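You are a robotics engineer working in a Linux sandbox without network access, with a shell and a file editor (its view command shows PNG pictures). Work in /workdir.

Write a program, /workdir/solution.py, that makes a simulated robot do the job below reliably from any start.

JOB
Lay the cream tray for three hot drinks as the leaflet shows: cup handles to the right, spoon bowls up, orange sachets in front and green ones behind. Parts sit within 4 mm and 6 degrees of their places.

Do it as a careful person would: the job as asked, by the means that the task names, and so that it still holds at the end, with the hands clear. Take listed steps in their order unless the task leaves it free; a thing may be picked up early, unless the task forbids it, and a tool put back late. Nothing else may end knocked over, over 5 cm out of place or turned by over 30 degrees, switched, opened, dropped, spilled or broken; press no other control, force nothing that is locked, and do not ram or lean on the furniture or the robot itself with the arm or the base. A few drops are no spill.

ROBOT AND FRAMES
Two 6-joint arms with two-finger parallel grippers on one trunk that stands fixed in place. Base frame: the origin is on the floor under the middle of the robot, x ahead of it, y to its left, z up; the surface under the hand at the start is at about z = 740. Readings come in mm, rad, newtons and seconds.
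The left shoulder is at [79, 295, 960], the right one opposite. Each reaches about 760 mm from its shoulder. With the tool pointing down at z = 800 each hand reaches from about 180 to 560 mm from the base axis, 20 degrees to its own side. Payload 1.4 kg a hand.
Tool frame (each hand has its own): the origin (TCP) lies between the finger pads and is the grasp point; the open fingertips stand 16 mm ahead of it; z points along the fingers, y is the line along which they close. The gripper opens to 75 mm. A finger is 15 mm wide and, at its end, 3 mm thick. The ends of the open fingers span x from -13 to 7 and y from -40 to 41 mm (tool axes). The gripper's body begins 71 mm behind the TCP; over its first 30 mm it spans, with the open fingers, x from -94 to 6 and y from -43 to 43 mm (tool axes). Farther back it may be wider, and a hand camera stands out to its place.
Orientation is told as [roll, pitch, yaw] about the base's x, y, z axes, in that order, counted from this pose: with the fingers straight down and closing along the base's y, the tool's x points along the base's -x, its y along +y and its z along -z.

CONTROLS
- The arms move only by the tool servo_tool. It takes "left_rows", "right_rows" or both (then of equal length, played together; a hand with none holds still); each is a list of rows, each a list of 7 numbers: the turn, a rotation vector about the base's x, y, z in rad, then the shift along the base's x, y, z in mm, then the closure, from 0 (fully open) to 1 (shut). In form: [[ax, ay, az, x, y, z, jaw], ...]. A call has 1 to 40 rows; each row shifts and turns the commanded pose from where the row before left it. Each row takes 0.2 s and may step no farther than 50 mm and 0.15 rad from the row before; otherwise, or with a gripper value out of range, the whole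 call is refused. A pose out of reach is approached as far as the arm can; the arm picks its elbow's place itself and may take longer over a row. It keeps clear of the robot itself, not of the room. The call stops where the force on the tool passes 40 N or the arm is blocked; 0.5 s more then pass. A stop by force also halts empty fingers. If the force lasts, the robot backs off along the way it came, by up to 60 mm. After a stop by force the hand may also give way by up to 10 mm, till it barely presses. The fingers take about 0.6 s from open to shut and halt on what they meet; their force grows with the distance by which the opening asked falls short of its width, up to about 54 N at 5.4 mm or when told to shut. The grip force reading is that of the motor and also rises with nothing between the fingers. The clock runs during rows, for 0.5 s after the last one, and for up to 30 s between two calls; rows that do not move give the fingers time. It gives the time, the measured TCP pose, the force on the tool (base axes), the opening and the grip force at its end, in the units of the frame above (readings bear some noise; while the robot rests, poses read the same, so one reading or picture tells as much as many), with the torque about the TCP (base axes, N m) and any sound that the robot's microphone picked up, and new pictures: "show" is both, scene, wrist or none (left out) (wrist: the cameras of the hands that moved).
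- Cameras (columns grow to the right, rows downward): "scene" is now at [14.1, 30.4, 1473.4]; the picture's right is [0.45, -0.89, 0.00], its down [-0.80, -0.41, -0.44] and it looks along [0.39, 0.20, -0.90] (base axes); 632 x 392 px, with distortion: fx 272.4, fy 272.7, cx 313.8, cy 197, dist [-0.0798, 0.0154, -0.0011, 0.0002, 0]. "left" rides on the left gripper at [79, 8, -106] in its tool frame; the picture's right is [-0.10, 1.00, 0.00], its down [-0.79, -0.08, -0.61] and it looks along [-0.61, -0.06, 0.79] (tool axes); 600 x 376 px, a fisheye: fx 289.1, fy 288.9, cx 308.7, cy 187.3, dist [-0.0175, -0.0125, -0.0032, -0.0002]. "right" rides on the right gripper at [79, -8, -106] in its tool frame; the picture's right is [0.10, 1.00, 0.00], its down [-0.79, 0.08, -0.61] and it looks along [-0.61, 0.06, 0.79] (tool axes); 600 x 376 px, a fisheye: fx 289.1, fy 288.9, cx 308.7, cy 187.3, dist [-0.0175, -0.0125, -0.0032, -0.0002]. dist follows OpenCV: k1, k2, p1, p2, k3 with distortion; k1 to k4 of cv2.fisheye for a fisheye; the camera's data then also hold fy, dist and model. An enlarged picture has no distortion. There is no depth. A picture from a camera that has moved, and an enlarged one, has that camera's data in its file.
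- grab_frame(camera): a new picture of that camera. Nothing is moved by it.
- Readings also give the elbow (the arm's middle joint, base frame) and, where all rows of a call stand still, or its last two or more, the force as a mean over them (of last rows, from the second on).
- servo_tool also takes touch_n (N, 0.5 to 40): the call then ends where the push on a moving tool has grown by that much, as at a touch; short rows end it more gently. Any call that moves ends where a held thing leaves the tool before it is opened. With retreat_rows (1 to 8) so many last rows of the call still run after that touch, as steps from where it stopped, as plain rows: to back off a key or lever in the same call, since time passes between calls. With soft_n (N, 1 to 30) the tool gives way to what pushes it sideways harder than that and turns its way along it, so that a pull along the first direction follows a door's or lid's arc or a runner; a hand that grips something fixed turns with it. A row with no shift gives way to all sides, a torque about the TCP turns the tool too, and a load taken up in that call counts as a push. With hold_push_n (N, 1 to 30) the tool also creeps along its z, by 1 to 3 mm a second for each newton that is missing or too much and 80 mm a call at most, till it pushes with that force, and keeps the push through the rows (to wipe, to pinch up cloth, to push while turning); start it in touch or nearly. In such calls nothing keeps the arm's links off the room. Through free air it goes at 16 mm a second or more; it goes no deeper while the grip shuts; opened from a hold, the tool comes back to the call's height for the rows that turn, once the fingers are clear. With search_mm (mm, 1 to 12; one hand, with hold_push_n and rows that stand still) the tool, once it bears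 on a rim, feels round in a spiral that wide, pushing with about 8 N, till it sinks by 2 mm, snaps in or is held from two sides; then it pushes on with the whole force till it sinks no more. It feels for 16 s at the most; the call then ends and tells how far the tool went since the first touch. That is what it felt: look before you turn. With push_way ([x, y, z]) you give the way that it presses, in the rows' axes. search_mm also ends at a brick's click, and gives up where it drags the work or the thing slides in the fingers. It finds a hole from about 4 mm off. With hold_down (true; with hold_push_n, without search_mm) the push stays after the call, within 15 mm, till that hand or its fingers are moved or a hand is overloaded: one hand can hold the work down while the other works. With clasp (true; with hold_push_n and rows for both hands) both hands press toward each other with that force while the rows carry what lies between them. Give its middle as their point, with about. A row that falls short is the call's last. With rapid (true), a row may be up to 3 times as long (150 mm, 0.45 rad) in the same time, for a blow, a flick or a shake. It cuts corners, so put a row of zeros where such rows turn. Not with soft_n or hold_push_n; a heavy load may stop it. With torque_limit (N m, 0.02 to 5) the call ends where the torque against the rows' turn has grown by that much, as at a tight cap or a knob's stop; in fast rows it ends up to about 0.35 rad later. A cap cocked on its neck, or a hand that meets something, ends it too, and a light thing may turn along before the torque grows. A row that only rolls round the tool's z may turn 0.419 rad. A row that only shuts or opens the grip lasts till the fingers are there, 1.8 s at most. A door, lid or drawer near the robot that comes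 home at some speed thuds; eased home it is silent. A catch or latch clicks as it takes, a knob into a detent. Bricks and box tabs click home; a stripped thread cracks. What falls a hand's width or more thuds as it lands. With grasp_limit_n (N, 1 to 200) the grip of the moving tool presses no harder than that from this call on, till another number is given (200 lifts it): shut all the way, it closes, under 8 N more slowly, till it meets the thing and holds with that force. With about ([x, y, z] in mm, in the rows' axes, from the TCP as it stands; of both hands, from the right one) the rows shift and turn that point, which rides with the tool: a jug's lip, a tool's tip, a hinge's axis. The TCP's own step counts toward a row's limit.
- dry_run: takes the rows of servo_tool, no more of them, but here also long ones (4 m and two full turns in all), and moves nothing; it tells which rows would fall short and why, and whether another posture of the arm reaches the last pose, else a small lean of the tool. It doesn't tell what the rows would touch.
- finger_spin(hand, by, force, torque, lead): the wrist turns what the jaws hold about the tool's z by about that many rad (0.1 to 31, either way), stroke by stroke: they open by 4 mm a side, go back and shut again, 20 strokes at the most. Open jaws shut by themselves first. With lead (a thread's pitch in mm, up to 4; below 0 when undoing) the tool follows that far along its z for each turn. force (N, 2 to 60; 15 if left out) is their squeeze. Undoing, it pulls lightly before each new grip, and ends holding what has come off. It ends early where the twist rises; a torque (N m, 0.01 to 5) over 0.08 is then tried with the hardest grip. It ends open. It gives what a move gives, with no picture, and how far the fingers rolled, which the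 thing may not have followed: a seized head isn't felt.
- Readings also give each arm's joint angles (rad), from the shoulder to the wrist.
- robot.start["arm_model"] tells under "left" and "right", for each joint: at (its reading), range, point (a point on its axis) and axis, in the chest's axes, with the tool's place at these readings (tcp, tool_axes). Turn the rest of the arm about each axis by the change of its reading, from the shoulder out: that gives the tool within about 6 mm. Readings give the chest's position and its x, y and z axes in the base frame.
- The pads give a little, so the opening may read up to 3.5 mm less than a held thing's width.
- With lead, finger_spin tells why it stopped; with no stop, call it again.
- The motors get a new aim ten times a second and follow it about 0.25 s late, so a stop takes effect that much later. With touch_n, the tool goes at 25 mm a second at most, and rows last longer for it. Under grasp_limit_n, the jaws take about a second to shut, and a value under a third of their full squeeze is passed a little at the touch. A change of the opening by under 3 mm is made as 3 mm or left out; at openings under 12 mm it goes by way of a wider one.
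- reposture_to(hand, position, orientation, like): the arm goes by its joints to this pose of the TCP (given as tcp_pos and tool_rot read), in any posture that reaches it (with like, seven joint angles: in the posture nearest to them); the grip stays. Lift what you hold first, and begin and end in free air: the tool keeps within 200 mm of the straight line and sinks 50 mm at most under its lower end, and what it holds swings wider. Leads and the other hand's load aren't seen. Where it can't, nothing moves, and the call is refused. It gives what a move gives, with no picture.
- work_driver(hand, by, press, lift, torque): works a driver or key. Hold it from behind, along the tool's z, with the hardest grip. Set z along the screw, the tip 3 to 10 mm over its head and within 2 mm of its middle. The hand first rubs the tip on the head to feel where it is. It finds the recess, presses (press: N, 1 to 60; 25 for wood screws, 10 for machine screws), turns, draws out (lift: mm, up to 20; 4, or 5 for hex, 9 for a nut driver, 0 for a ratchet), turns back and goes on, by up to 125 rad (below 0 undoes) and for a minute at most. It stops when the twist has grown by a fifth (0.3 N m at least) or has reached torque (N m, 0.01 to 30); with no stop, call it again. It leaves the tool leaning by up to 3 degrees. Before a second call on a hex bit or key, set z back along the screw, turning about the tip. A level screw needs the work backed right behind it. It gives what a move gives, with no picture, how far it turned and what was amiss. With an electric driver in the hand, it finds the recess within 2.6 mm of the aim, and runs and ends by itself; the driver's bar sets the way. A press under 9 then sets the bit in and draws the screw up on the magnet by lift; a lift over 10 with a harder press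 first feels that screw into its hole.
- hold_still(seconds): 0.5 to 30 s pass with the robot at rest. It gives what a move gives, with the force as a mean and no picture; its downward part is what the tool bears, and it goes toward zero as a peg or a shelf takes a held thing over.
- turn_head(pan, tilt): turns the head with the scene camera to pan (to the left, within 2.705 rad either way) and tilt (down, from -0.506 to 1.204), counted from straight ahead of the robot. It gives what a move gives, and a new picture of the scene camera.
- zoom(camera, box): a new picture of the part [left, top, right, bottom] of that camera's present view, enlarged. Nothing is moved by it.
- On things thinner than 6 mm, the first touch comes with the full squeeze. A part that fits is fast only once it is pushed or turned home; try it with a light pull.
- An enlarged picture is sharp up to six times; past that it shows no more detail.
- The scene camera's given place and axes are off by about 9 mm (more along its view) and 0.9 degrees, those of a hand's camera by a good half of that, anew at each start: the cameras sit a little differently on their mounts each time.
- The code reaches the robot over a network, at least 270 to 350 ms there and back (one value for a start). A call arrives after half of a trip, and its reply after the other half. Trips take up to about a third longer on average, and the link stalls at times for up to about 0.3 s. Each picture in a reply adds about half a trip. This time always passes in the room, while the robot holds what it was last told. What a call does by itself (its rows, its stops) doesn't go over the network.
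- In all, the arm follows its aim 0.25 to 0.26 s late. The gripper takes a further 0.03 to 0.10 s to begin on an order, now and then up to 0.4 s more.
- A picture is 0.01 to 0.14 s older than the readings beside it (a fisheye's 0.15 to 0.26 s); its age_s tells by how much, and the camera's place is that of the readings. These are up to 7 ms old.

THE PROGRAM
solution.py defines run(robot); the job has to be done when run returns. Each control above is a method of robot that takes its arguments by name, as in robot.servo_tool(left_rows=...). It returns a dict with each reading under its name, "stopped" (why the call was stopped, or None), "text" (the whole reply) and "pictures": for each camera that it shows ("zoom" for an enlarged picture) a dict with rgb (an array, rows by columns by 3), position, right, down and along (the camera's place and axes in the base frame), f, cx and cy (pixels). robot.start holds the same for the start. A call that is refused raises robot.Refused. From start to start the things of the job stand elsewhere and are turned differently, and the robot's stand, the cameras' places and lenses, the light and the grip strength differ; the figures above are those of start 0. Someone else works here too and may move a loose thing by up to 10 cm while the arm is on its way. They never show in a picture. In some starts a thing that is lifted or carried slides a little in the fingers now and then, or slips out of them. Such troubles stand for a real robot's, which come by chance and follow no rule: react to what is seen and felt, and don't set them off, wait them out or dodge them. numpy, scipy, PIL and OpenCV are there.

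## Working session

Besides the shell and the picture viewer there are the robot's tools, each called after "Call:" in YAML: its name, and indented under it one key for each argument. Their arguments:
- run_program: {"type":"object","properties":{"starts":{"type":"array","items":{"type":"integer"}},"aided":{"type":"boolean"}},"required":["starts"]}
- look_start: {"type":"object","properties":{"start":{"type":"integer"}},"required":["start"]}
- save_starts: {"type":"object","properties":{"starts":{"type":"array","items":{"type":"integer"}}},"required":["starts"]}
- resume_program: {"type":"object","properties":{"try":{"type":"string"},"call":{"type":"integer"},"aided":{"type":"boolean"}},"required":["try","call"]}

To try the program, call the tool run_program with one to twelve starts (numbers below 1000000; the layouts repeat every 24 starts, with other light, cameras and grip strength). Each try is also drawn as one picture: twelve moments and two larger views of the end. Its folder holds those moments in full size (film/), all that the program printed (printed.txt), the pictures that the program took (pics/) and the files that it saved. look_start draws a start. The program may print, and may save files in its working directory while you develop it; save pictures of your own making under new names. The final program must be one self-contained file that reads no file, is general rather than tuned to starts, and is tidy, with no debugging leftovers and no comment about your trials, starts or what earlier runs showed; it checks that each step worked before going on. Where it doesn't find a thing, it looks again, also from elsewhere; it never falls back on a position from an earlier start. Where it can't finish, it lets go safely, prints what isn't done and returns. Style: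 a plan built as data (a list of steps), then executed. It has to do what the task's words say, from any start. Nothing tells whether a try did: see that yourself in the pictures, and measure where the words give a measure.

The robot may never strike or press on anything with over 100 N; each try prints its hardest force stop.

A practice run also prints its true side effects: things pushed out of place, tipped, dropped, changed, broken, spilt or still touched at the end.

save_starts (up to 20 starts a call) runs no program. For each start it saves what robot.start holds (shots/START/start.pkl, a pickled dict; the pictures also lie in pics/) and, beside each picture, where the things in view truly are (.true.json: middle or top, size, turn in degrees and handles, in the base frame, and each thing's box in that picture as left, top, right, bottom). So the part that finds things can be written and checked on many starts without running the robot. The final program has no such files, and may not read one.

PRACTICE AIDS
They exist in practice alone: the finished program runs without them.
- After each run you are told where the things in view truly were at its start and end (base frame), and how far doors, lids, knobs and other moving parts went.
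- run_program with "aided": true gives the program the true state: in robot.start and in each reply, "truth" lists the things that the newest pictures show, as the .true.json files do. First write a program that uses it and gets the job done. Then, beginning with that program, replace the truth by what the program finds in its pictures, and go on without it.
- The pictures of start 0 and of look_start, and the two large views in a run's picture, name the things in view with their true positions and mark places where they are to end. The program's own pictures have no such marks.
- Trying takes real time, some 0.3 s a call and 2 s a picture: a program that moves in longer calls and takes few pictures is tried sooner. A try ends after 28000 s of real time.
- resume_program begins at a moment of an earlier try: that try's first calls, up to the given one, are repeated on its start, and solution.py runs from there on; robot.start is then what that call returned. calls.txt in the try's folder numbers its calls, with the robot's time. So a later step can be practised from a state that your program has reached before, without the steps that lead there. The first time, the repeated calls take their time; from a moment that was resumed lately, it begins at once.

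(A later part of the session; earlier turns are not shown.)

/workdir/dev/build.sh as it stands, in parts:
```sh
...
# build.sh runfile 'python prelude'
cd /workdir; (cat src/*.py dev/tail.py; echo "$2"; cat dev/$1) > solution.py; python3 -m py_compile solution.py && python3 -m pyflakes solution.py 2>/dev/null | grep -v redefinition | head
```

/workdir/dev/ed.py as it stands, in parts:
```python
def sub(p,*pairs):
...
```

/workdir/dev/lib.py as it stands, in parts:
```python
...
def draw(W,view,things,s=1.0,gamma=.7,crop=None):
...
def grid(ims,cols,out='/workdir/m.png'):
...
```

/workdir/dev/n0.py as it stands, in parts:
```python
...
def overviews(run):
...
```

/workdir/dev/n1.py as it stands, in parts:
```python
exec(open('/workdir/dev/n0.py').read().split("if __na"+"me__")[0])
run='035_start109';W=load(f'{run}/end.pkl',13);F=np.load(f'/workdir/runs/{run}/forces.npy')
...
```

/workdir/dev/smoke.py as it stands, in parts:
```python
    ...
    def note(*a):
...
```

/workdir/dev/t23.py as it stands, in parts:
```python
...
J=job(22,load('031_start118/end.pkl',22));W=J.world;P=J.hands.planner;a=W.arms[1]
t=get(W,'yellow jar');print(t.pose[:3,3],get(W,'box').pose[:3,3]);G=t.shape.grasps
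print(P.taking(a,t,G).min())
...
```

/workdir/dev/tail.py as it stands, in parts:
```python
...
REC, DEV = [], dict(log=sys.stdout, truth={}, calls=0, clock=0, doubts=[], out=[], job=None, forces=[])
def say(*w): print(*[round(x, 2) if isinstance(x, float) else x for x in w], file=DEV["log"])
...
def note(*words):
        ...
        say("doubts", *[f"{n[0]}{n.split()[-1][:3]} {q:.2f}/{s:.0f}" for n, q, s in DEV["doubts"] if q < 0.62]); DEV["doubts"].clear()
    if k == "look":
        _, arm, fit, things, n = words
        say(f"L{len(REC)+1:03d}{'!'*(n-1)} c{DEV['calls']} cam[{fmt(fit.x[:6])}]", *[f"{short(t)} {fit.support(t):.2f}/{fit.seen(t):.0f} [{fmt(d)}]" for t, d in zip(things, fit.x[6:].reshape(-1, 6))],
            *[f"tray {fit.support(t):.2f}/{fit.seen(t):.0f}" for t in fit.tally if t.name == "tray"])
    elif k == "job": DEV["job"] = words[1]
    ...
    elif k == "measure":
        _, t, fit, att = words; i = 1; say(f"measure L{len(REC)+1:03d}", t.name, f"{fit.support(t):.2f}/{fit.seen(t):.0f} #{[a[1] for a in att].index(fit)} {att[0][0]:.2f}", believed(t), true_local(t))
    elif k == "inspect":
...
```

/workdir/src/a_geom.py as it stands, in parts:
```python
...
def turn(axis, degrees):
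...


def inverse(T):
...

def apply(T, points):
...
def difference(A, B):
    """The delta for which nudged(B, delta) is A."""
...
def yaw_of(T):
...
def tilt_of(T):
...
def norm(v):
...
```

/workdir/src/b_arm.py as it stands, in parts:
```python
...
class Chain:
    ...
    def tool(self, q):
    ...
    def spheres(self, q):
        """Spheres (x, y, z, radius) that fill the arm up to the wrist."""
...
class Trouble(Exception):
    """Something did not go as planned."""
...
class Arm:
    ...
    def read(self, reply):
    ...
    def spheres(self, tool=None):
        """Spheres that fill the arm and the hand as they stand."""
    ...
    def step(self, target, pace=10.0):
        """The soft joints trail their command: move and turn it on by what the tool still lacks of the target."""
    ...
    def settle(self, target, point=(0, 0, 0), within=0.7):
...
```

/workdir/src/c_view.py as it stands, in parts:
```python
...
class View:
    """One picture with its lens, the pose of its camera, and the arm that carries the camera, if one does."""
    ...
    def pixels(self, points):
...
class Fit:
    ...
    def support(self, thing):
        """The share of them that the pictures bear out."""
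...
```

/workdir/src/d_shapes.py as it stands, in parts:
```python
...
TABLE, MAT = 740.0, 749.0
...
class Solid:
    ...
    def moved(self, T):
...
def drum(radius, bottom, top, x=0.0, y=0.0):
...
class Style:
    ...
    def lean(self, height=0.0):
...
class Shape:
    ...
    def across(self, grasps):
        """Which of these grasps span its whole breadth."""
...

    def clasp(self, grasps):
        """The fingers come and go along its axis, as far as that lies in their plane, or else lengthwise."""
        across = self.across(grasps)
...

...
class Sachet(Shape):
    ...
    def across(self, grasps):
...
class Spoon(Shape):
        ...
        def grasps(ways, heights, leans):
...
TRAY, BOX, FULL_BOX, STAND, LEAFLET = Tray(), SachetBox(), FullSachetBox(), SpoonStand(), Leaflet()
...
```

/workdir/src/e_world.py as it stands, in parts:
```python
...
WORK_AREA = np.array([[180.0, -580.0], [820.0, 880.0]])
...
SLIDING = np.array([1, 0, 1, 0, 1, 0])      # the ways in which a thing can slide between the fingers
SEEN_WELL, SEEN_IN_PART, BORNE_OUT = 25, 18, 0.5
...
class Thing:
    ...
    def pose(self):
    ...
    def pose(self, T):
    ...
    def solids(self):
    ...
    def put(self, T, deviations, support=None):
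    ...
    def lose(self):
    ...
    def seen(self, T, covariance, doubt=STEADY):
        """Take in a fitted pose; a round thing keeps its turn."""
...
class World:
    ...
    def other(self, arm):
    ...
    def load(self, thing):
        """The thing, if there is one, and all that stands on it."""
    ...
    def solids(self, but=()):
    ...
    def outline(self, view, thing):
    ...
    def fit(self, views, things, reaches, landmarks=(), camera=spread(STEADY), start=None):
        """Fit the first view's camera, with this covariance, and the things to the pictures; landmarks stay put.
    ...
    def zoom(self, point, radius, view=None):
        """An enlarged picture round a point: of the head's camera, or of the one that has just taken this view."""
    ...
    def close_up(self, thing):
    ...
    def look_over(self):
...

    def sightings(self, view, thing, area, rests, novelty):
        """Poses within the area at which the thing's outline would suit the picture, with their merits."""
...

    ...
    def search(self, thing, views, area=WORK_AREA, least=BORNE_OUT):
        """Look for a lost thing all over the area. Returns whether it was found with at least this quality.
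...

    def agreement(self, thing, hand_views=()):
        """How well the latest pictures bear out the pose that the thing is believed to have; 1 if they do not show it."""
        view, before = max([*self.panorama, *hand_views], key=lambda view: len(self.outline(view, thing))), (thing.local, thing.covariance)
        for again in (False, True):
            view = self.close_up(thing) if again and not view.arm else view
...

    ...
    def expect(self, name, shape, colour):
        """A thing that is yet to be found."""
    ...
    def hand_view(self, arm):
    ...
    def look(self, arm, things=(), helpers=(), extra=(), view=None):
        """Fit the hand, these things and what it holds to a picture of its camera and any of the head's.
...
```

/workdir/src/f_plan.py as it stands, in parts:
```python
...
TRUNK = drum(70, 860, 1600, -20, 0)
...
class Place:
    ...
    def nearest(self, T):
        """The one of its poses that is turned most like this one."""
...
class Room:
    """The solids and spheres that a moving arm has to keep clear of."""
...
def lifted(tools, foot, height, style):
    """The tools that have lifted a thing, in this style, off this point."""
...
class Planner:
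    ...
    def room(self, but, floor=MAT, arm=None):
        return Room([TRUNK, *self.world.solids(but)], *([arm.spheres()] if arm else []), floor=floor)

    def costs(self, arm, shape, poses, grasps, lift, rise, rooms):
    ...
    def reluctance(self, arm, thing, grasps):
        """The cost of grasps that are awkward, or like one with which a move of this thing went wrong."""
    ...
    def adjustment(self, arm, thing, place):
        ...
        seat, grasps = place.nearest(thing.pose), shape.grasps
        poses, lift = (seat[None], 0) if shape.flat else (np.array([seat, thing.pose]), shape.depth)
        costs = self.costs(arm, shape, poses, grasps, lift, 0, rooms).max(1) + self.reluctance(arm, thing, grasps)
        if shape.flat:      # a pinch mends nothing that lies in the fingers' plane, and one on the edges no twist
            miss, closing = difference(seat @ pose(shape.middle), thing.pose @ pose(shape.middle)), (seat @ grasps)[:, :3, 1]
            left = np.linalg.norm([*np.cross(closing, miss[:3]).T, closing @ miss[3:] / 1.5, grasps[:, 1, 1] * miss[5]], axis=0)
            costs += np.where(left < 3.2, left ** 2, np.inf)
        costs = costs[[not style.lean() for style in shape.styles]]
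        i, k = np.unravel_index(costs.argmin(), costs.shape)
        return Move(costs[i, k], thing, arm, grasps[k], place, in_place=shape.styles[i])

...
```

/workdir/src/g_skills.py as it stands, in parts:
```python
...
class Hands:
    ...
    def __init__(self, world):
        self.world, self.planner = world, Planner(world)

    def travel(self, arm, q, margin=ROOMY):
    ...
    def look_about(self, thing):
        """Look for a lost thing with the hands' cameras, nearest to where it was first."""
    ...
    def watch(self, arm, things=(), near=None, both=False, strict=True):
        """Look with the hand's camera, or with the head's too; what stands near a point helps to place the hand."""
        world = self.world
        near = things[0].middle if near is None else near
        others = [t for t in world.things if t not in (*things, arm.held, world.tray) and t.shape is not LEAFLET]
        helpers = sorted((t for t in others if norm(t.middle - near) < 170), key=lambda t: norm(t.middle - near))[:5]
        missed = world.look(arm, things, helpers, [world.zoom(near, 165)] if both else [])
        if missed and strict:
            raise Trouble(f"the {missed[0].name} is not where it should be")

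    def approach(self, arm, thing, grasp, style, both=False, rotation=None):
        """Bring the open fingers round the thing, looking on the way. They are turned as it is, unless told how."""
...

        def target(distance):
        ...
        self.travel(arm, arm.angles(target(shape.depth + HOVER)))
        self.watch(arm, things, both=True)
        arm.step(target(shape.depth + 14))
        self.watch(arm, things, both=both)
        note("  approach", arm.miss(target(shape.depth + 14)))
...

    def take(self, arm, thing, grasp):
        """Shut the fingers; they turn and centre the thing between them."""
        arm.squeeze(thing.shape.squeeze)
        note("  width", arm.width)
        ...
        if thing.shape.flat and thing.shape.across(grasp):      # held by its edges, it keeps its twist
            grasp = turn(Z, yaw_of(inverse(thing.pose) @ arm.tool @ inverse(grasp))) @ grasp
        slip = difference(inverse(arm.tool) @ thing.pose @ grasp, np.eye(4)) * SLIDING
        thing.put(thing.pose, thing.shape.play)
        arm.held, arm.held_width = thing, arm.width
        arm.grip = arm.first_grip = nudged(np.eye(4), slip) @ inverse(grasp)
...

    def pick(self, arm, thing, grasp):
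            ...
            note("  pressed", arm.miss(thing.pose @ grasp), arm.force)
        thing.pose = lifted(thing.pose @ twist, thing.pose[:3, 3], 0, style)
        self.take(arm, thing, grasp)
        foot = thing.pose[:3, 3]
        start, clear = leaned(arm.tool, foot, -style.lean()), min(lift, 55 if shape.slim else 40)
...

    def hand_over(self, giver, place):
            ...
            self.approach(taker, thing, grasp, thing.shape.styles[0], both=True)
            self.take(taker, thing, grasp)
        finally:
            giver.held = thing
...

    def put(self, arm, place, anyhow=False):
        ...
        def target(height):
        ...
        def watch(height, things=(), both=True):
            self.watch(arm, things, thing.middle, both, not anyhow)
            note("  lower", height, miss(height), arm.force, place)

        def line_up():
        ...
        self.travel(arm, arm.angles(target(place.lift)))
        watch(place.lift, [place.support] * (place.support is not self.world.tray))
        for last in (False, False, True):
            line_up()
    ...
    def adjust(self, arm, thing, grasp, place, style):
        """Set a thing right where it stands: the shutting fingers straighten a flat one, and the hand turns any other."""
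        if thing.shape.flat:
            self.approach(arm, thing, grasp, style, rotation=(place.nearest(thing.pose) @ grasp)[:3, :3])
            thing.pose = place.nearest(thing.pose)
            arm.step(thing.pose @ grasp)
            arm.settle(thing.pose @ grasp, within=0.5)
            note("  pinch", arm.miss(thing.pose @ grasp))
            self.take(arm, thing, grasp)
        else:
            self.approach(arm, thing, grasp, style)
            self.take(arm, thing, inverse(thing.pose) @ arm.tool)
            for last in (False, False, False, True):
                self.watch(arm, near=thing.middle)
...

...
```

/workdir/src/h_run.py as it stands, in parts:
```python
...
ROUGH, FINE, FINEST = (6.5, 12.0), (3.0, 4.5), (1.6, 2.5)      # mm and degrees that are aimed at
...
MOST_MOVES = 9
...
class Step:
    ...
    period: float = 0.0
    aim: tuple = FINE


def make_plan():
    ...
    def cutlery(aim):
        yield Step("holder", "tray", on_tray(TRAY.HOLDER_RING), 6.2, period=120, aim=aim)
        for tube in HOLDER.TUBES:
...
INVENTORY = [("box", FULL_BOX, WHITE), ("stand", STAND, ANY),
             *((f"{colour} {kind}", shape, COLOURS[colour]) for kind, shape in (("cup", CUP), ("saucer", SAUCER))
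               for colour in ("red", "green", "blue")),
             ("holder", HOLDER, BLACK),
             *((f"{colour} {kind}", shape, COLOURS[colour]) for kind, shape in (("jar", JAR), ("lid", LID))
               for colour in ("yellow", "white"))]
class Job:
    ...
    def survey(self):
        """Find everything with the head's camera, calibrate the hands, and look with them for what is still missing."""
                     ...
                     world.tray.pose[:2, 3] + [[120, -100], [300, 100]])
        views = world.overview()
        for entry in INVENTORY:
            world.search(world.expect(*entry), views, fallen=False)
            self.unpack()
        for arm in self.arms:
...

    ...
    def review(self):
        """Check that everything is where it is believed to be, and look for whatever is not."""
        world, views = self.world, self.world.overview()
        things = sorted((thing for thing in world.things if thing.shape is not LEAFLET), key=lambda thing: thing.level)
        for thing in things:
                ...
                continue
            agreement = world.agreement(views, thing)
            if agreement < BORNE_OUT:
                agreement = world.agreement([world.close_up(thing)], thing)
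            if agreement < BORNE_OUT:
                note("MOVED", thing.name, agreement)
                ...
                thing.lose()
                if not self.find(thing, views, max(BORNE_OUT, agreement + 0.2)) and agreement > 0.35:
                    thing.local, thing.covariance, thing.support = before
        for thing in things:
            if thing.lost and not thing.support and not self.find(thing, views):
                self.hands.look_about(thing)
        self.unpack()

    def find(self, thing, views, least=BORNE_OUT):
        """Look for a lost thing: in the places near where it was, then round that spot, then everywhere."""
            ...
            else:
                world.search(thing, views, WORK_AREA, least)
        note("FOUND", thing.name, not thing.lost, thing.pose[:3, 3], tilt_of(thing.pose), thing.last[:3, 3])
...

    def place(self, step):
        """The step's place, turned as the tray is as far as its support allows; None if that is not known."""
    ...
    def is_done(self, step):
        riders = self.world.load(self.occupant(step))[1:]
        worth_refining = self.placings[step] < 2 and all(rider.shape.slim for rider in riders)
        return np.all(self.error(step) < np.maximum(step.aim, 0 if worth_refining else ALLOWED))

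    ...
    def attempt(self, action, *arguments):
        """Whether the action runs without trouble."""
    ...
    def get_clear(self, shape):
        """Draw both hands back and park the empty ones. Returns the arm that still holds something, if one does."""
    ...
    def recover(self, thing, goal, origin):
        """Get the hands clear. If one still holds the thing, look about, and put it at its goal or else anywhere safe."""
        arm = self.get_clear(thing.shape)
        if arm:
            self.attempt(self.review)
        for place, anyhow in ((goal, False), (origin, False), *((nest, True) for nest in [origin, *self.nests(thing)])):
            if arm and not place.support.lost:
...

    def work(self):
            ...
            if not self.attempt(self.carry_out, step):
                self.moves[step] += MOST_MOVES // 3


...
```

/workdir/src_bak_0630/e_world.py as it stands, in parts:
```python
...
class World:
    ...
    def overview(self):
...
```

```bash
cd /workdir/dev; cat > e.py <<'EOF'
from ed import *
sub('src/e_world.py',
('''    def agreement(self, thing, hand_views=()):
        """How well the latest pictures bear out the pose that the thing is believed to have; 1 if they do not show it."""
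        view, before = max([*self.panorama, *hand_views], key=lambda view: len(self.outline(view, thing))), (thing.local, thing.covariance)
''','''    def agreement(self, thing, views):
        """How well the pictures bear out the pose that the thing is believed to have; 1 if they do not show it."""
        view, before = max(views, key=lambda view: len(self.outline(view, thing))), (thing.local, thing.covariance)
'''))
sub('src/f_plan.py',
('''        return Room([TRUNK, *self.world.solids(but)], *([arm.spheres()] if arm else []), floor=floor)
''','''        """All but these things; a lost one may stand anywhere near where it was."""
        doubtful = [drum(thing.shape.radius + 100, MAT, MAT + 75, *thing.last[:2, 3])
                    for thing in self.world.things if thing.lost and thing.shape.tips and not thing.support]
        return Room([TRUNK, *self.world.solids(but), *doubtful], *([arm.spheres()] if arm else []), floor=floor)
'''),
('''        poses, lift = (seat[None], 0) if shape.flat else (np.array([seat, thing.pose]), shape.depth)
        costs = self.costs(arm, shape, poses, grasps, lift, 0, rooms).max(1) + self.reluctance(arm, thing, grasps)
        if shape.flat:      # a pinch mends nothing that lies in the fingers' plane, and one on the edges no twist
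            miss, closing = difference(seat @ pose(shape.middle), thing.pose @ pose(shape.middle)), (seat @ grasps)[:, :3, 1]
            left = np.linalg.norm([*np.cross(closing, miss[:3]).T, closing @ miss[3:] / 1.5, grasps[:, 1, 1] * miss[5]], axis=0)
            costs += np.where(left < 3.2, left ** 2, np.inf)
        costs = costs[[not style.lean() for style in shape.styles]]
''','''        costs = self.costs(arm, shape, np.array([seat, thing.pose]), grasps, 0 if shape.flat else shape.depth, 0, rooms)
        # A pinch mends nothing that lies in the fingers' plane, and one on the edges no twist.
        miss, closing = difference(seat @ pose(shape.middle), thing.pose @ pose(shape.middle)), (seat @ grasps)[:, :3, 1]
        left = np.linalg.norm([*np.cross(closing, miss[:3]).T, closing @ miss[3:] / 1.5, grasps[:, 1, 1] * miss[5]], axis=0)
        costs = np.where(shape.pinches(grasps), costs[:, 0] + np.where(left < 3.2, left ** 2, np.inf), costs.max(1) + 2)
        costs = (costs + self.reluctance(arm, thing, grasps))[[not style.lean() for style in shape.styles]]
'''))
sub('src/d_shapes.py',
('''    def clasp(self, grasps):
        """The fingers come and go along''','''    def pinches(self, grasps):
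        """At which of these grasps the shutting fingers bring it into line with themselves."""
        return self.flat & ~self.across(grasps)

    def clasp(self, grasps):
        """The fingers come and go along'''))
sub('src/g_skills.py',
('''        self.world, self.planner = world, Planner(world)
''','''        self.world, self.planner, self.alarms = world, Planner(world), Counter()
'''),
('''        world = self.world
        near = things[0].middle if near is None else near
''','''        world, view = self.world, self.world.hand_view(arm)
        near = things[0].middle if near is None else near
'''),
('''        missed = world.look(arm, things, helpers, [world.zoom(near, 165)] if both else [])
        if missed and strict:
            raise Trouble(f"the {missed[0].name} is not where it should be")
''','''        if both or world.look(arm, things, helpers, view=view):
            missed = world.look(arm, things, helpers, [world.zoom(near, 165)], view)
            if missed and strict:
                raise Trouble(f"the {missed[0].name} is not where it should be")
        return view

    def check_round(self, view, but):
        """Before the hand that took this view goes down: make sure that no other thing near it has been moved."""
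        world, spot = self.world, np.r_[view.arm.tool[:2, 3], MAT]
        things = [thing for thing in world.things if not thing.support and norm(thing.middle - spot) < 300
                  and thing not in (*but, world.tray) and thing.shape is not LEAFLET and self.alarms[thing] < 2]
        views = [view, world.zoom(spot, 340)] if things else []
        for thing in things:
            if world.agreement(thing, views) < 0.2:
                self.alarms[thing] += 1
                thing.lose()
                raise Trouble(f"the {thing.name} has been moved")
'''),
('''        self.watch(arm, things, both=True)
        arm.step(target(shape.depth + 14))
''','''        self.check_round(self.watch(arm, things, both=True), things)
        arm.step(target(shape.depth + 14))
'''),
('''    def take(self, arm, thing, grasp):
        """Shut the fingers; they turn and centre the thing between them."""
''','''    def take(self, arm, thing, grasp, turned):
        """Shut the fingers; they bring the thing to the turned pose, and centre it between them."""
'''),
('''            grasp = turn(Z, yaw_of(inverse(thing.pose) @ arm.tool @ inverse(grasp))) @ grasp
        slip = difference(inverse(arm.tool) @ thing.pose @ grasp, np.eye(4)) * SLIDING
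        thing.put(thing.pose, thing.shape.play)
''','''            grasp = turn(Z, yaw_of(inverse(turned) @ arm.tool @ inverse(grasp))) @ grasp
        slip = difference(inverse(arm.tool) @ turned @ grasp, np.eye(4)) * SLIDING
        thing.put(turned, thing.shape.play)
'''),
('''        thing.pose = lifted(thing.pose @ twist, thing.pose[:3, 3], 0, style)
        self.take(arm, thing, grasp)
''','''        self.take(arm, thing, grasp, lifted(thing.pose @ twist, thing.pose[:3, 3], 0, style))
'''),
('''            self.take(taker, thing, grasp)
''','''            self.take(taker, thing, grasp, thing.pose)
'''),
('''            self.watch(arm, things, thing.middle, both, not anyhow)
            note("  lower", height, miss(height), arm.force, place)
''','''            view = self.watch(arm, things, thing.middle, both, not anyhow)
            note("  lower", height, miss(height), arm.force, place)
            return view
'''),
('''        watch(place.lift, [place.support] * (place.support is not self.world.tray))
''','''        self.check_round(watch(place.lift, [place.support] * (place.support is not self.world.tray)), [thing, place.support])
'''),
('''        """Set a thing right where it stands: the shutting fingers straighten a flat one, and the hand turns any other."""
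        if thing.shape.flat:
            self.approach(arm, thing, grasp, style, rotation=(place.nearest(thing.pose) @ grasp)[:3, :3])
            thing.pose = place.nearest(thing.pose)
            arm.step(thing.pose @ grasp)
            arm.settle(thing.pose @ grasp, within=0.5)
            note("  pinch", arm.miss(thing.pose @ grasp))
            self.take(arm, thing, grasp)
        else:
            self.approach(arm, thing, grasp, style)
            self.take(arm, thing, inverse(thing.pose) @ arm.tool)
''','''        """Set a thing right where it stands: a pinch straightens it, and with any other grasp the hand moves it."""
        if thing.shape.pinches(grasp):
            self.approach(arm, thing, grasp, style, rotation=(place.nearest(thing.pose) @ grasp)[:3, :3])
            seat = place.nearest(thing.pose)
            arm.step(seat @ grasp)
            arm.settle(seat @ grasp, within=0.5)
            note("  pinch", arm.miss(seat @ grasp))
            self.take(arm, thing, grasp, seat)
        else:
            self.approach(arm, thing, grasp, style)
            self.take(arm, thing, inverse(thing.pose) @ arm.tool, thing.pose)
'''))
sub('src/h_run.py',
('''    aim: tuple = FINE
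''','''    aim: tuple = FINE
    patience: int = 2       # how often it is placed for the sake of that aim
'''),
('''period=120, aim=aim)''','''period=120, aim=aim, patience=5)'''),
('''        views = world.overview()
        for entry in INVENTORY:
            world.search(world.expect(*entry), views, fallen=False)
''','''        world.look_over()
        for entry in INVENTORY:
            world.search(world.expect(*entry), world.panorama)
'''),
('''        world, views = self.world, self.world.overview()
''','''        world = self.world
        world.look_over()
'''),
('''            agreement = world.agreement(views, thing)
            if agreement < BORNE_OUT:
                agreement = world.agreement([world.close_up(thing)], thing)
''','''            agreement = world.agreement(thing, world.panorama)
'''),
('''self.find(thing, views, max(BORNE_OUT, agreement + 0.2))''','''self.find(thing, max(BORNE_OUT, agreement + 0.2))'''),
('''            if thing.lost and not thing.support and not self.find(thing, views):
                self.hands.look_about(thing)
''','''            if thing.lost and not thing.support and not self.find(thing):
                self.hands.look_about(thing)
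            if not thing.lost and not thing.fallen:
                thing.backdrop = world.panorama
'''),
('''    def find(self, thing, views, least=BORNE_OUT):''','''    def find(self, thing, least=BORNE_OUT):'''),
('''world.search(thing, views, WORK_AREA, least)''','''world.search(thing, world.panorama, WORK_AREA, least)'''),
('''self.placings[step] < 2 and''','''self.placings[step] < step.patience and'''),
('''        arm = self.get_clear(thing.shape)
        if arm:
            self.attempt(self.review)
''','''        if not thing.support and not thing.lost and all(arm.held is not thing for arm in self.arms):
            thing.lose()
        arm = self.get_clear(thing.shape)
        if arm:
            self.attempt(self.review)
'''),
('''                self.moves[step] += MOST_MOVES // 3
''','''                self.moves[step], self.measured = self.moves[step] + MOST_MOVES // 3, []
'''))
sub('dev/tail.py',
('''_, t, fit, att = words; i = 1; say(f"measure L{len(REC)+1:03d}", t.name, f"{fit.support(t):.2f}/{fit.seen(t):.0f} #{[a[1] for a in att].index(fit)} {att[0][0]:.2f}", believed''',
'''_, t, fit = words; say(f"measure L{len(REC)+1:03d}", t.name, f"{fit.support(t):.2f}/{fit.seen(t):.0f}", believed'''))
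EOF
python3 e.py; cd ..; cat dev/smoke.py; cat dev/t2.py dev/t4.py dev/t26.py dev/n0.py dev/build.sh dev/all.sh
```

```text
exec(open('/workdir/dev/t4.py').read())
import traceback
def kin(J):
    F=J.world.robot;F.cmd={a.name:a.reading.copy() for a in J.arms};F.state=dict(F.start);F.hold=5;F.calls=0;F.rows=0;F.worst=[9,0]
    def servo_tool(left_rows=None,right_rows=None,**k):
        F.calls+=1
        for a,rows in zip(J.arms,(left_rows,right_rows)):
            if not rows: continue
            assert len(rows)<=40;F.rows+=len(rows)
            for r in rows:
                assert norm(r[3:6])<=50 and norm(r[:3])<=.15 and 0<=r[6]<=1,r
                F.cmd[a.name]=nudged(F.cmd[a.name],[*r[3:6],*np.array(r[:3])/DEG])
                q=a.chain.joints(F.cmd[a.name])
                F.worst=[min(F.worst[0],q[2]),max(F.worst[1],q[3])]
                if norm(difference(a.chain.tool(q),F.cmd[a.name]))>.5 or (q<RANGES[:,0]-.01).any() or (q>RANGES[:,1]+.01).any(): print('OUT OF REACH',a.name,q)
            T=F.cmd[a.name];n=a.name;F.state[n+'_tcp_pos']=T[:3,3];F.state[n+'_tool_rot']=Rotation.from_matrix((T@DOWN)[:3,:3]).as_euler('xyz')
            F.state[n+'_joint angles']=np.insert(q,2,0);F.state[n+'_grip_width']=(F.hold if 'grasp_limit_n' in k else F.state[n+'_grip_width']) if r[6]==1 else 75*(1-r[6])
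        return dict(F.state,stopped=None)
    F.servo_tool=servo_tool;J.world.look=lambda *a,**k:[];J.world.zoom=lambda *a:Counter();J.world.hand_view=lambda *a:1;take=J.hands.take
    def take2(arm,thing,*a): F.hold=float(arm.clasp.width);return take(arm,thing,*a)
    J.hands.take=take2;J.review=lambda *a,**k:None;J.survey=lambda:None;J.world.measure=lambda *a:None
    for a in J.arms: a.swing([PARKED[a.name]])
if __name__=='__main__':
  for s in map(int,sys.argv[1:]):
    J=job(s%24)
    if s>=24:
        rng=np.random.default_rng(s)
        for a in J.arms:
            e=a.errors;e[OFFSET]=rng.normal(size=6)*[.4,.25,.4,2.2,1.6,1.9]
            if s//24<3: e[3]=(-4.5,4.5)[s//24-1]
            e[6:9]=(a.chain.tool(a.q)-a.chain.tool(a.q+DEG*e[OFFSET]))[:3,3]+rng.normal(size=3)*[2,2,1];e[10]=-.35;a.update()
    kin(J);t0=time.time();out=[]
    def note(*a):
        if os.environ.get('V'): print(*a)
        if a[0]=='placed' and os.environ.get('P'):
            h=get(J.world,'holder');L=J.world.load(h)
            if len(L)==4 and not hasattr(J,'pert') and all(J.is_done(st) for st in J.plan if st.aim is ROUGH):
                J.pert=1;h.pose=h.pose@turn(Z,7*(-1)**s)
                for t in L[1:]: t.pose=t.pose@turn(Y,4*(-1)**(s//2))@turn(Z,3)
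        if a[0]=='route' and a[5]=='A': out.append(f'A{a[1][0]}{a[2]:.0f}{a[3][0]}');return
        if a[0]=='collect' and len(J.world.load(a[1]))==4 and not hasattr(J,'seen1'): J.seen1=1;out.append(str([v.tag for v in a[2][1:]]))
        if a[0]=='  released' and a[1]<4: out.append('rel')
        if a[0].startswith('TROUBLE'): out.append(f'<{a[1]!r} @{[f.name for f in traceback.extract_tb(a[1].__traceback__)]}>')
        if a[0]=='route' and (a[2]>(20 if a[5] or not a[4] else 9) or not a[4] and a[1]=='spoon'): out.append(f'{a[1][0]}{a[1].split()[-1][:3]}{a[2]:.0f}{a[3][0]}{"" if a[4] else ">"}{"H"*a[5]}')
    if os.environ.get('W'): J.plan=[st for st in J.plan if any(w in st.name for w in os.environ['W'].split(','))]
    try: J.work()
    except Trouble as e: out.append(f'STOP {e}')
    print(s,s%24,J.world.tray.pose[:2,3].round().astype(int),J.world.robot.calls,np.array(J.world.robot.worst),*out,flush=True)
exec(open('/workdir/dev/lib.py').read())
def world(s):
    F=FakeScene(s);W=World(F,[Arm(F,'left'),Arm(F,'right')]);things,cam=pickle.load(open(f'/workdir/dev/cache/w{s}.pkl','rb'))
    W.scene=View(F.L['scene'],cam);SH={type(x).__name__:x for x in (TRAY,BOX,FULL_BOX,STAND,LEAFLET,SACHET,SPOON,HOLDER,JAR,LID,SAUCER,CUP)}
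    for n,sh,c,T in things: t=Thing(n,SH[sh],c);t.put(T,(.8,.8,.5,.5,.5,1));W.things.append(t)
    W.tray=W.things[0];W.balance(W.scene);tr=F.truth[0];W.TT=W.tray.pose@inverse(upright(*tr['centre'][:2],749,tr['yaw']+90))
    if os.environ.get('TRUE'):
        M=inverse(W.TT)
        for t in W.things: t.pose=M@t.pose
    for t in W.things:
        if t.shape.flat: t.put(t.pose,(.8,.8,.2,.5,.5,1),get(W,'box' if t.shape is SACHET else 'stand'))
    return W
def load(path,s=0):
    D=pickle.load(open(glob.glob(f'/workdir/runs/{path}')[0],'rb'));F=FakeScene(s);W=World(F,[Arm(F,'left'),Arm(F,'right')]);W.scene=View(F.L['scene'],D['scene'])
    SH={type(x).__name__:x for x in (TRAY,BOX,FULL_BOX,STAND,LEAFLET,SACHET,SPOON,HOLDER,JAR,LID,SAUCER,CUP,FULL_HOLDER)}
    W.things=[Thing(n,SH[sh],c,T,C) for n,sh,c,T,C in D['things']];W.tray=W.things[0]
    for t,k in sorted(zip(W.things,D.get('supports',[])),key=lambda e:e[1] or 0):
        if k is not None: T=t.pose;t.support=W.things[k];t.pose=T
    W.whites={None:D['whites'][None]}
    for a,(e,C,q) in zip(W.arms,D['arms']): a.errors,a.covariance,a.q=e,C,q;a.reading=a.chain.tool(q);a.update()
    return W
def get(W,n): return [t for t in W.things if n in t.name][0]
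def true_pose(W,n,sh):
    x=[x for x in W.robot.truth if n in x['name']][0];return W.TT@upright(*x['centre'],x['yaw']+(90 if sh is HOLDER else 0))@shift(*-sh.middle-(12*X if sh is CUP else 0))
if __name__=='__main__':
    ims=[]
    W=world(4);t=get(W,'box');v=W.close_up(t);ims.append(draw(W,v,[t],1.4,crop=(t.middle,250)));ims.append(draw(W,v,[x for x in W.things if 'sachet' in x.name],1.4,crop=(t.middle,250)))
    t=get(W,'stand');v=W.close_up(t);ims.append(draw(W,v,[t]+[x for x in W.things if 'spoon' in x.name],1.5,crop=(t.middle+[0,0,30],250)))
    W=world(11);t=get(W,'red saucer');t.pose=true_pose(W,'red saucer',SAUCER);v=W.close_up(t);ims.append(draw(W,v,[t],1.7,crop=(t.middle,250)))
    t=get(W,'holder');t.pose=true_pose(W,'holder',HOLDER);v=W.close_up(t);ims.append(draw(W,v,[t],2,crop=(t.middle,250)))
    W=world(17);t=get(W,'holder');v=W.close_up(t);ims.append(draw(W,v,[t],2,crop=(t.middle,250)))
    grid(ims,3)
exec(open('/workdir/dev/t2.py').read().split("if __na"+"me__")[0])
class Refused(Exception): pass
def job(s,W=None):
    W=W or world(s);W.robot.Refused=Refused;J=Job(W.robot,make_plan());J.world,J.arms,J.hands=W,W.arms,Hands(W);return J
exec(open('/workdir/dev/t4.py').read())
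np.set_printoptions(precision=1,suppress=True,linewidth=200)
for run in sys.argv[1:]:
    s=int(run.split('start')[1]);W=load(f'{run}/end.pkl',s%24);J=job(s%24,W);P=J.hands.planner
    for a in W.arms: print(a.errors[:12].round(1))
    steps=[st for st in J.plan if st.name=='spoon'][3:]
    st=steps[0];place=J.place(st);t=J.occupant(st);print(place.poses()[0][:3,3],place.error(t));arm=W.arms[0]
    G=SPOON.grasps;rooms=(P.room(W.load(t)),P.room([t]))
    c=P.costs(arm,SPOON,place.poses(),G,0,0,rooms)[:,0];l=P.leaving(arm,t,place,G)[:,0]
    for k in np.argsort(c.min(0))[:14]:
        g=G[k];T=place.poses()[0]@g;cl=SPOON.clasp(g)
        print(k,'edge' if SPOON.across(g) else 'flat','h',g[2,3].round(),'z',T[:3,2].round(2),'x',T[:3,0].round(1),'adj',c[:,k],'leave',l[:,k],'q',arm.angles(T).round(2),'gap',rooms[1].clearance(moved_spheres(T,padded_hand(arm,cl.gap))).round(1))
    print('edges')
    for k in np.flatnonzero(SPOON.across(G)):
        g=G[k];T=place.poses()[0]@g;cl=SPOON.clasp(g)
        print(k,'z',T[:3,2].round(2),'x',T[:3,0].round(1),'adj',c[:,k],'leave',l[:,k],'q',arm.angles(T).round(2),'gap',rooms[1].clearance(moved_spheres(T,padded_hand(arm,cl.gap))).round(1))
exec(open('/workdir/dev/t4.py').read())
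def overviews(run):
    fs=sorted(glob.glob(f'/workdir/runs/{run}/pics/*_zoom.json'),key=lambda f:int(os.path.basename(f).split('_')[0]));D=[json.load(open(f)) for f in fs];key=[(round(d['f']),round(d['cx']),round(d['cy'])) for d in D]
    c=Counter(zip(key,key[1:])).most_common(1)[0][0]
    return [(fs[i][:-5]+'.png',fs[i+1][:-5]+'.png') for i in range(len(fs)-1) if (key[i],key[i+1])==c]
def change(new,old):
    a,b=(np.log(cv2.GaussianBlur(v.rgb,(0,0),1.0)+20) for v in (new,old));d=a-b
    d=d-cv2.GaussianBlur(d,(0,0),5)
    return np.abs(d).max(-1)
if __name__=='__main__':
    ims=[]
    for run,n in [('035_start145',740),('033_start143',449),('034_start128',498),('034_start150',529),('032_start103',441),('031_start104',1234)]:
        O=overviews(run);nums=[int(os.path.basename(o[0]).split('_')[0]) for o in O];print(run,nums)
        k=min(range(len(O)),key=lambda i:abs(nums[i]-n))
        if run=='035_start145': k=len(O)-3
        for j in (0,1):
            new,old=View(pic(O[k][j])),View(pic(O[k-1][j]));c=change(new,old);print(new.rgb.shape,np.percentile(c,[50,90,99]).round(3))
            if j==(0 if run in('034_start150',) else 1): ims+=[new.rgb[...,::-1].astype(np.uint8),np.repeat(np.clip(c*2000,0,255)[...,None],3,2).astype(np.uint8)]
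    grid([cv2.resize(i,None,fx=.62,fy=.62,interpolation=cv2.INTER_AREA) for i in ims],4)
#!/bin/bash
# build.sh runfile 'python prelude'
cd /workdir; (cat src/*.py dev/tail.py; echo "$2"; cat dev/$1) > solution.py; python3 -m py_compile solution.py && python3 -m pyflakes solution.py 2>/dev/null | grep -v redefinition | head
#!/bin/bash
# all.sh script first
cd /workdir; f=${2:-0}; (TRUE=1 python3 dev/$1 $(seq $f $((f+11))) > /tmp/a.txt 2>&1 &  TRUE=1 python3 dev/$1 $(seq $((f+12)) $((f+23))) > /tmp/b.txt 2>&1; wait); cat /tmp/a.txt /tmp/b.txt | cut -c1-260
```

```bash
cd /workdir; sed -i 's/J.hands.take=take2;/J.hands.take=take2;J.hands.check_round=lambda *a:None;/' dev/smoke.py; python3 dev/t26.py 035_start109 2>&1 | cut -c1-200; cat dev/lib.py | head -40; cat dev/ss.py
```

```text
[  0.3   0.3  -0.8  -2.9   1.3  -1.3 -11.9   1.2  -1.1  -0.3  -0.8  -0.1]
[ 0.4  0.2  0.4  1.   1.6 -1.9 11.4  4.9 -0.6 -0.  -0.9  0.3]
[562.7 270.7 757. ] (2.8224464977462236, 5.731274736080708)
48 edge h 115.0 z [ 0.3 -0.  -0.9] x [-0.9  0.1 -0.3] adj [3.8 5.8 inf inf] leave [4.4 5.8 inf inf] q [0.1 0.9 1.  1.  1.6 0. ] gap 3.0
47 edge h 115.0 z [ 0.3 -0.  -1. ] x [-1.   0.1 -0.3] adj [4.4 4.8 inf inf] leave [inf 4.8 inf inf] q [0.1 1.  0.8 1.2 1.6 0. ] gap 4.6
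49 edge h 115.0 z [ 0.4 -0.  -0.9] x [-0.9  0.1 -0.4] adj [ 7.2  9.2 27.6  inf] leave [ 7.2  9.2 27.6  inf] q [0.1 0.8 1.2 0.8 1.6 0. ] gap 1.4
10 flat h 113.0 z [ 0.   0.2 -1. ] x [-0.1 -1.  -0.2] adj [ inf  inf  inf 18.4] leave [ inf  inf  inf 18.4] q [0.  1.1 0.5 1.6 1.7 1.6] gap 3.7
46 edge h 115.0 z [ 0.2 -0.  -1. ] x [-1.   0.1 -0.2] adj [inf inf inf 19.] leave [inf inf inf 19.] q [0.1 1.1 0.5 1.4 1.6 0. ] gap 6.2
30 flat h 113.0 z [-0.  -0.3 -0.9] x [ 0.1  0.9 -0.3] adj [ inf  inf  inf 19.4] leave [ inf  inf  inf 19.4] q [ 0.   1.1  0.5  1.6  1.2 -1.6] gap 5.8
11 flat h 113.0 z [ 0.   0.3 -0.9] x [-0.1 -0.9 -0.3] adj [ inf  inf  inf 19.8] leave [ inf  inf  inf 19.8] q [0.1 1.1 0.5 1.6 1.9 1.6] gap 6.2
50 edge h 115.0 z [ 0.5 -0.  -0.9] x [-0.9  0.  -0.5] adj [22.8 24.8 49.1  inf] leave [22.8 24.8 49.1  inf] q [0.1 0.7 1.4 0.6 1.6 0. ] gap -0.2
29 flat h 113.0 z [-0.  -0.2 -1. ] x [ 0.1  1.  -0.2] adj [ inf  inf  inf 27.1] leave [ inf  inf  inf 27.1] q [ 0.1  1.1  0.5  1.6  1.4 -1.5] gap 3.7
9 flat h 114.0 z [ 0.  0. -1.] x [-0.1 -1.   0. ] adj [ inf  inf  inf 40.6] leave [ inf  inf  inf 40.6] q [-0.   1.2  0.5  1.6  1.6  1.5] gap 1.3
5 flat h 112.0 z [-0.  -0.6 -0.8] x [-0.  -0.8  0.6] adj [inf inf inf inf] leave [inf inf inf inf] q [-0.2  1.3  0.5  1.6  0.9  1.2] gap -3.7
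6 flat h 112.0 z [-0.  -0.5 -0.9] x [-0.  -0.9  0.5] adj [inf inf inf inf] leave [inf inf inf inf] q [-0.2  1.2  0.5  1.6  1.   1.3] gap -1.7
7 flat h 113.0 z [-0.  -0.3 -0.9] x [-0.1 -0.9  0.3] adj [inf inf inf inf] leave [inf inf inf inf] q [-0.1  1.2  0.5  1.6  1.2  1.4] gap -1.1
1 flat h 107.0 z [-0.1 -1.  -0.2] x [-0.  -0.2  1. ] adj [inf inf inf inf] leave [inf inf inf inf] q [-0.3  1.6  0.5  2.2  0.3  0.5] gap -2.4
edges
38 z [-0.5  0.  -0.9] x [-0.9  0.   0.5] adj [inf inf inf inf] leave [inf inf inf inf] q [0.1 1.3 0.5 1.9 1.6 0. ] gap 6.6
39 z [-0.4  0.  -0.9] x [-0.9  0.1  0.4] adj [inf inf inf inf] leave [inf inf inf inf] q [0.1 1.3 0.5 1.9 1.6 0. ] gap 7.0
40 z [-0.3  0.  -0.9] x [-0.9  0.1  0.3] adj [inf inf inf inf] leave [inf inf inf inf] q [0.1 1.3 0.5 1.8 1.6 0. ] gap 7.4
41 z [-0.3  0.  -1. ] x [-1.   0.1  0.3] adj [inf inf inf inf] leave [inf inf inf inf] q [0.1 1.2 0.5 1.7 1.6 0. ] gap 7.9
42 z [-0.2  0.  -1. ] x [-1.   0.1  0.2] adj [inf inf inf inf] leave [inf inf inf inf] q [0.1 1.2 0.5 1.7 1.6 0. ] gap 8.4
43 z [-0.1  0.  -1. ] x [-1.   0.1  0.1] adj [inf inf inf inf] leave [inf inf inf inf] q [0.1 1.2 0.5 1.6 1.6 0. ] gap 8.9
44 z [ 0.  0. -1.] x [-1.   0.1  0. ] adj [inf inf inf inf] leave [inf inf inf inf] q [0.1 1.2 0.5 1.5 1.6 0. ] gap 8.7
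45 z [ 0.1 -0.  -1. ] x [-1.   0.1 -0.1] adj [inf inf inf inf] leave [inf inf inf inf] q [0.1 1.2 0.5 1.5 1.6 0. ] gap 7.7
46 z [ 0.2 -0.  -1. ] x [-1.   0.1 -0.2] adj [inf inf inf 19.] leave [inf inf inf 19.] q [0.1 1.1 0.5 1.4 1.6 0. ] gap 6.2
47 z [ 0.3 -0.  -1. ] x [-1.   0.1 -0.3] adj [4.4 4.8 inf inf] leave [inf 4.8 inf inf] q [0.1 1.  0.8 1.2 1.6 0. ] gap 4.6
48 z [ 0.3 -0.  -0.9] x [-0.9  0.1 -0.3] adj [3.8 5.8 inf inf] leave [4.4 5.8 inf inf] q [0.1 0.9 1.  1.  1.6 0. ] gap 3.0
49 z [ 0.4 -0.  -0.9] x [-0.9  0.1 -0.4] adj [ 7.2  9.2 27.6  inf] leave [ 7.2  9.2 27.6  inf] q [0.1 0.8 1.2 0.8 1.6 0. ] gap 1.4
50 z [ 0.5 -0.  -0.9] x [-0.9  0.  -0.5] adj [22.8 24.8 49.1  inf] leave [22.8 24.8 49.1  inf] q [0.1 0.7 1.4 0.6 1.6 0. ] gap -0.2
51 z [ 0.6 -0.  -0.8] x [-0.8  0.  -0.6] adj [inf inf inf inf] leave [inf inf inf inf] q [0.1 0.6 1.5 0.4 1.6 0. ] gap -1.6
52 z [ 0.6 -0.  -0.8] x [-0.8  0.  -0.6] adj [inf inf inf inf] leave [inf inf inf inf] q [0.1 0.6 1.7 0.3 1.6 0. ] gap -2.7
53 z [ 0.7 -0.  -0.7] x [-0.7  0.  -0.7] adj [inf inf inf inf] leave [inf inf inf inf] q [0.1 0.5 1.8 0.1 1.6 0. ] gap -3.3
54 z [ 0.5 -0.  -0.9] x [ 0.9 -0.   0.5] adj [inf inf inf inf] leave [inf inf inf inf] q [ 0.1  0.5  1.9  0.3  1.6 -3.1] gap -6.3
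55 z [ 0.4 -0.  -0.9] x [ 0.9 -0.1  0.4] adj [inf inf inf inf] leave [inf inf inf inf] q [ 0.1  0.5  1.8  0.4  1.6 -3.1] gap -6.7
56 z [ 0.3 -0.  -0.9] x [ 0.9 -0.1  0.3] adj [inf inf inf inf] leave [inf inf inf inf] q [ 0.1  0.5  1.7  0.6  1.6 -3.1] gap -5.4
57 z [ 0.3 -0.  -1. ] x [ 1.  -0.1  0.3] adj [inf inf inf inf] leave [inf inf inf inf] q [ 0.1  0.6  1.6  0.8  1.6 -3.1] gap -5.7
58 z [ 0.2 -0.  -1. ] x [ 1.  -0.1  0.2] adj [inf inf inf inf] leave [inf inf inf inf] q [ 0.1  0.7  1.4  0.9  1.6 -3.1] gap -6.0
59 z [ 0.1 -0.  -1. ] x [ 1.  -0.1  0.1] adj [inf inf inf inf] leave [inf inf inf inf] q [ 0.1  0.7  1.3  1.1  1.6 -3.1] gap -5.8
60 z [ 0.  0. -1.] x [ 1.  -0.1  0. ] adj [inf inf inf inf] leave [inf inf inf inf] q [ 0.1  0.8  1.1  1.3  1.6 -3.1] gap -5.9
61 z [-0.1  0.  -1. ] x [ 1.  -0.1 -0.1] adj [inf inf inf inf] leave [inf inf inf inf] q [ 0.1  1.   0.8  1.5  1.6 -3.1] gap -4.7
62 z [-0.2  0.  -1. ] x [ 1.  -0.1 -0.2] adj [inf inf inf inf] leave [inf inf inf inf] q [ 0.1  1.1  0.5  1.7  1.6 -3.1] gap -3.0
63 z [-0.3  0.  -1. ] x [ 1.  -0.1 -0.3] adj [inf inf inf inf] leave [inf inf inf inf] q [ 0.1  1.2  0.5  1.8  1.6 -3.1] gap -1.5
64 z [-0.3  0.  -0.9] x [ 0.9 -0.1 -0.3] adj [inf inf inf inf] leave [inf inf inf inf] q [ 0.1  1.2  0.5  1.9  1.6 -3.1] gap -0.4
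65 z [-0.4  0.  -0.9] x [ 0.9 -0.1 -0.4] adj [inf inf inf inf] leave [inf inf inf inf] q [ 0.1  1.2  0.5  2.   1.6 -3.1] gap -0.0
66 z [-0.5  0.  -0.9] x [ 0.9 -0.  -0.5] adj [inf inf inf inf] leave [inf inf inf inf] q [ 0.1  1.2  0.5  2.   1.6 -3.1] gap 0.5
67 z [-0.6  0.  -0.8] x [ 0.8 -0.  -0.6] adj [inf inf inf inf] leave [inf inf inf inf] q [ 0.1  1.2  0.5  2.1  1.6 -3.1] gap 1.1
68 z [-0.6  0.  -0.8] x [ 0.8 -0.  -0.6] adj [inf inf inf inf] leave [inf inf inf inf] q [ 0.1  1.2  0.5  2.2  1.6 -3.1] gap 2.0
69 z [-0.7  0.  -0.7] x [ 0.7 -0.  -0.7] adj [inf inf inf inf] leave [inf inf inf inf] q [ 0.1  1.3  0.5  2.2  1.6 -3.1] gap -5.6
import pickle,glob,os,sys,time
os.environ.setdefault('OMP_NUM_THREADS','1');os.environ.setdefault('OPENBLAS_NUM_THREADS','1')
for f in sorted(glob.glob('/workdir/src/*.py')): exec(compile(open(f).read(),f,'exec'))
exec(open('/workdir/dev/fake.py').read())
np.set_printoptions(precision=2,suppress=True,linewidth=170)
def draw(W,view,things,s=1.0,gamma=.7,crop=None):
    im=cv2.resize((255*(view.rgb[...,::-1]/255)**gamma).astype(np.uint8),None,fx=s,fy=s,interpolation=cv2.INTER_CUBIC)
    for t in things:
        e=W.outline(view,t)
        if len(e)==0: continue
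        uv,n=edge_pixels(view,e.moved(t.pose));gap,st=find_edges(view,uv,n,e.kind,1.5)
        for u,g,k in zip(uv,gap,st): cv2.circle(im,tuple(np.round(((u+.5)*s-.5)*16).astype(int)),16,(255,0,255) if abs(g)<1 and k>.02 else (0,255,255),-1,cv2.LINE_AA,4)
    if crop is not None:
        c=(view.pixels(crop[0])*s).astype(int);r=crop[1];im=np.pad(im,((r,r),(r,r),(0,0)));c=np.clip(c,0,[im.shape[1]-2*r,im.shape[0]-2*r]);im=im[c[1]:c[1]+2*r,c[0]:c[0]+2*r]
    return im
def grid(ims,cols,out='/workdir/m.png'):
    H=max(i.shape[0] for i in ims);W=max(i.shape[1] for i in ims)
    M=np.zeros((H*((len(ims)+cols-1)//cols),W*cols,3),np.uint8)
    for k,i in enumerate(ims): M[k//cols*H:k//cols*H+i.shape[0],k%cols*W:k%cols*W+i.shape[1]]=i
    cv2.imwrite(out,M)
import json
def pic(path):
    d=json.load(open(path[:-4]+'.json'));d['rgb']=cv2.imread(path)[...,::-1];return d
import sys,glob,re,numpy as np
# spoon story: per move: route, then for the moved spoon: placed(yaw err mine) / measured mine / true
N=np.array([[91.3,148.7,0],[62.8,132.2,-120],[62.8,165.2,120]]);E=[]
w=lambda a,p=360:(a+p/2)%p-p/2
for r in sorted(glob.glob('/workdir/runs/'+sys.argv[1])):
    out=[];cur=None
    for l in open(r+'/log.txt'):
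        f=l.split()
        if l.startswith('route'): out.append(f"\n  {f[1][0]}{f[-3][0]}{f[-4]}{'S'*(f[-2]!='True')}{'H'*(f[-1]=='True')}") if f[1] in('spoon','holder') else 0;cur=None
        if l.startswith('  lead'): out.append(f'lead{float(f[1]):+.0f}')
        if l.startswith('TROUBLE'): out.append('<'+l[8:70].strip()+'>')
        if (l.startswith('placed') or l.startswith('measure')) and ('spoon' in l or 'holder' in l):
            m=np.array(l.split('mine')[1].split()[:5],float);t=np.array(l.split('TRUE')[1].split(),float) if 'TRUE' in l else m*np.nan
            if 'holder' in l:
                if l[0]=='m': out.append(f"H{w(m[3],120):+.0f}/{w(t[3],120):+.0f}")
                continue
            k=np.linalg.norm(N[:,:2]-m[:2],axis=1).argmin()
            if np.linalg.norm(N[k,:2]-m[:2])>15: continue
            if np.linalg.norm(t[:2]-m[:2])>8: t=t*np.nan
            if l[0]=='p': cur=k;out.append(f"{'BRL'[k]}:{w(m[3]-N[k,2]):+.0f}")
            else:
                E.append((k,w(m[3]-t[3]),m[4]-t[4],*(m[:2]-t[:2])))
                if k==cur or len(sys.argv)>2: out.append(f"{'brl'[k]}[{np.linalg.norm(m[:2]-N[k,:2]):.1f}/{np.linalg.norm(t[:2]-N[k,:2]):.1f} y{w(m[3]-N[k,2]):+.0f}/{w(t[3]-N[k,2]):+.0f} t{m[4]:.0f}/{t[4]:.0f}]")
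    print(r.split('_')[-1],*out)
E=np.array(E)
for k in range(3): e=E[E[:,0]==k][:,1:];print('BRL'[k],len(e),np.nanmean(e,0).round(1),np.nanstd(e,0).round(1))
```

```bash
cd /workdir; cat > dev/n2.py <<'EOF'
exec(open('/workdir/dev/n0.py').read().split("if __na"+"me__")[0])
ims=[]
for run,a,b,name in [('035_start145',663,726,'spoon'),('033_start143',379,445,'spoon'),('034_start128',413,492,'spoon'),('034_start150',435,498,'spoon'),('034_start150',435,521,'spoon'),('032_start103',369,431,'sachet'),('031_start104',1170,1205,'jar')]:
    O=overviews(run);nums=[int(os.path.basename(o[0]).split('_')[0]) for o in O]
    s=int(run.split('start')[1])
    try: W=load(f'{run}/survey.pkl',s%24)
    except Exception as e: print(run,e);continue
    get_=lambda n:[View(pic(p),W.scene.pose) for p in O[nums.index(n)]]
    t=get(W,name if name!='jar' else 'yellow jar');t.backdrop=get_(a);W.panorama=get_(b);t.lose()
    W.close_up=lambda thing:max(W.panorama,key=lambda v:(lambda p:min(p[0],p[1],v.width-p[0],v.height-p[1]))(v.pixels(thing.middle)))
    def note(*w):
        if w[0]=='sighting': print('   ',*w)
    t0=time.time();ok=W.search(t,W.panorama);print(run,ok,apply(inverse(W.tray.pose),t.middle),tilt_of(t.pose),round(time.time()-t0,1))
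    if ok:
        v=W.close_up(t);ims.append(draw(W,v,[t],2.0,crop=(t.middle,170)))
grid(ims,4)
EOF
python3 dev/n2.py 2>&1 | tail -60
```

```text
    sighting spoon [573.  84. 756.] 90.0 0.88
035_start145 True [  62.8  -109.17    7.37] 90.1286809800071 83.3
    sighting spoon [496.33 123.32 756.  ] 90.0 0.89
033_start143 True [ 73.03 -92.67   6.87] 89.68305356315744 100.9
    sighting spoon [633.33 392.82 756.  ] 90.0 0.91
034_start128 True [181.05 191.49   1.43] 94.8081499789293 80.4
    sighting spoon [448. 223. 756.] 90.0 0.85
034_start150 True [ 28.47 117.89   5.27] 92.43477326827328 93.1
    sighting spoon [448. 223. 756.] 90.0 0.87
034_start150 True [ 28.1  117.36   5.95] 91.79378854515795 90.4
    sighting green sachet [483.4  374.29 757.  ] 90.0 0.89
032_start103 True [116.21  84.7    8.39] 89.55895799605335 63.7
    sighting yellow jar [ 476. -328.  746.] 0.0 0.5
    sighting yellow jar [332. 648. 746.] 0.0 0.61
    sighting yellow jar [ 484. -328.  744.] 14.999999999999995 0.55
    sighting yellow jar [ 484. -299.  773.] 90.0 0.87
031_start104 True [  75.77 -481.1    20.76] 96.11177954548612 40.9
```

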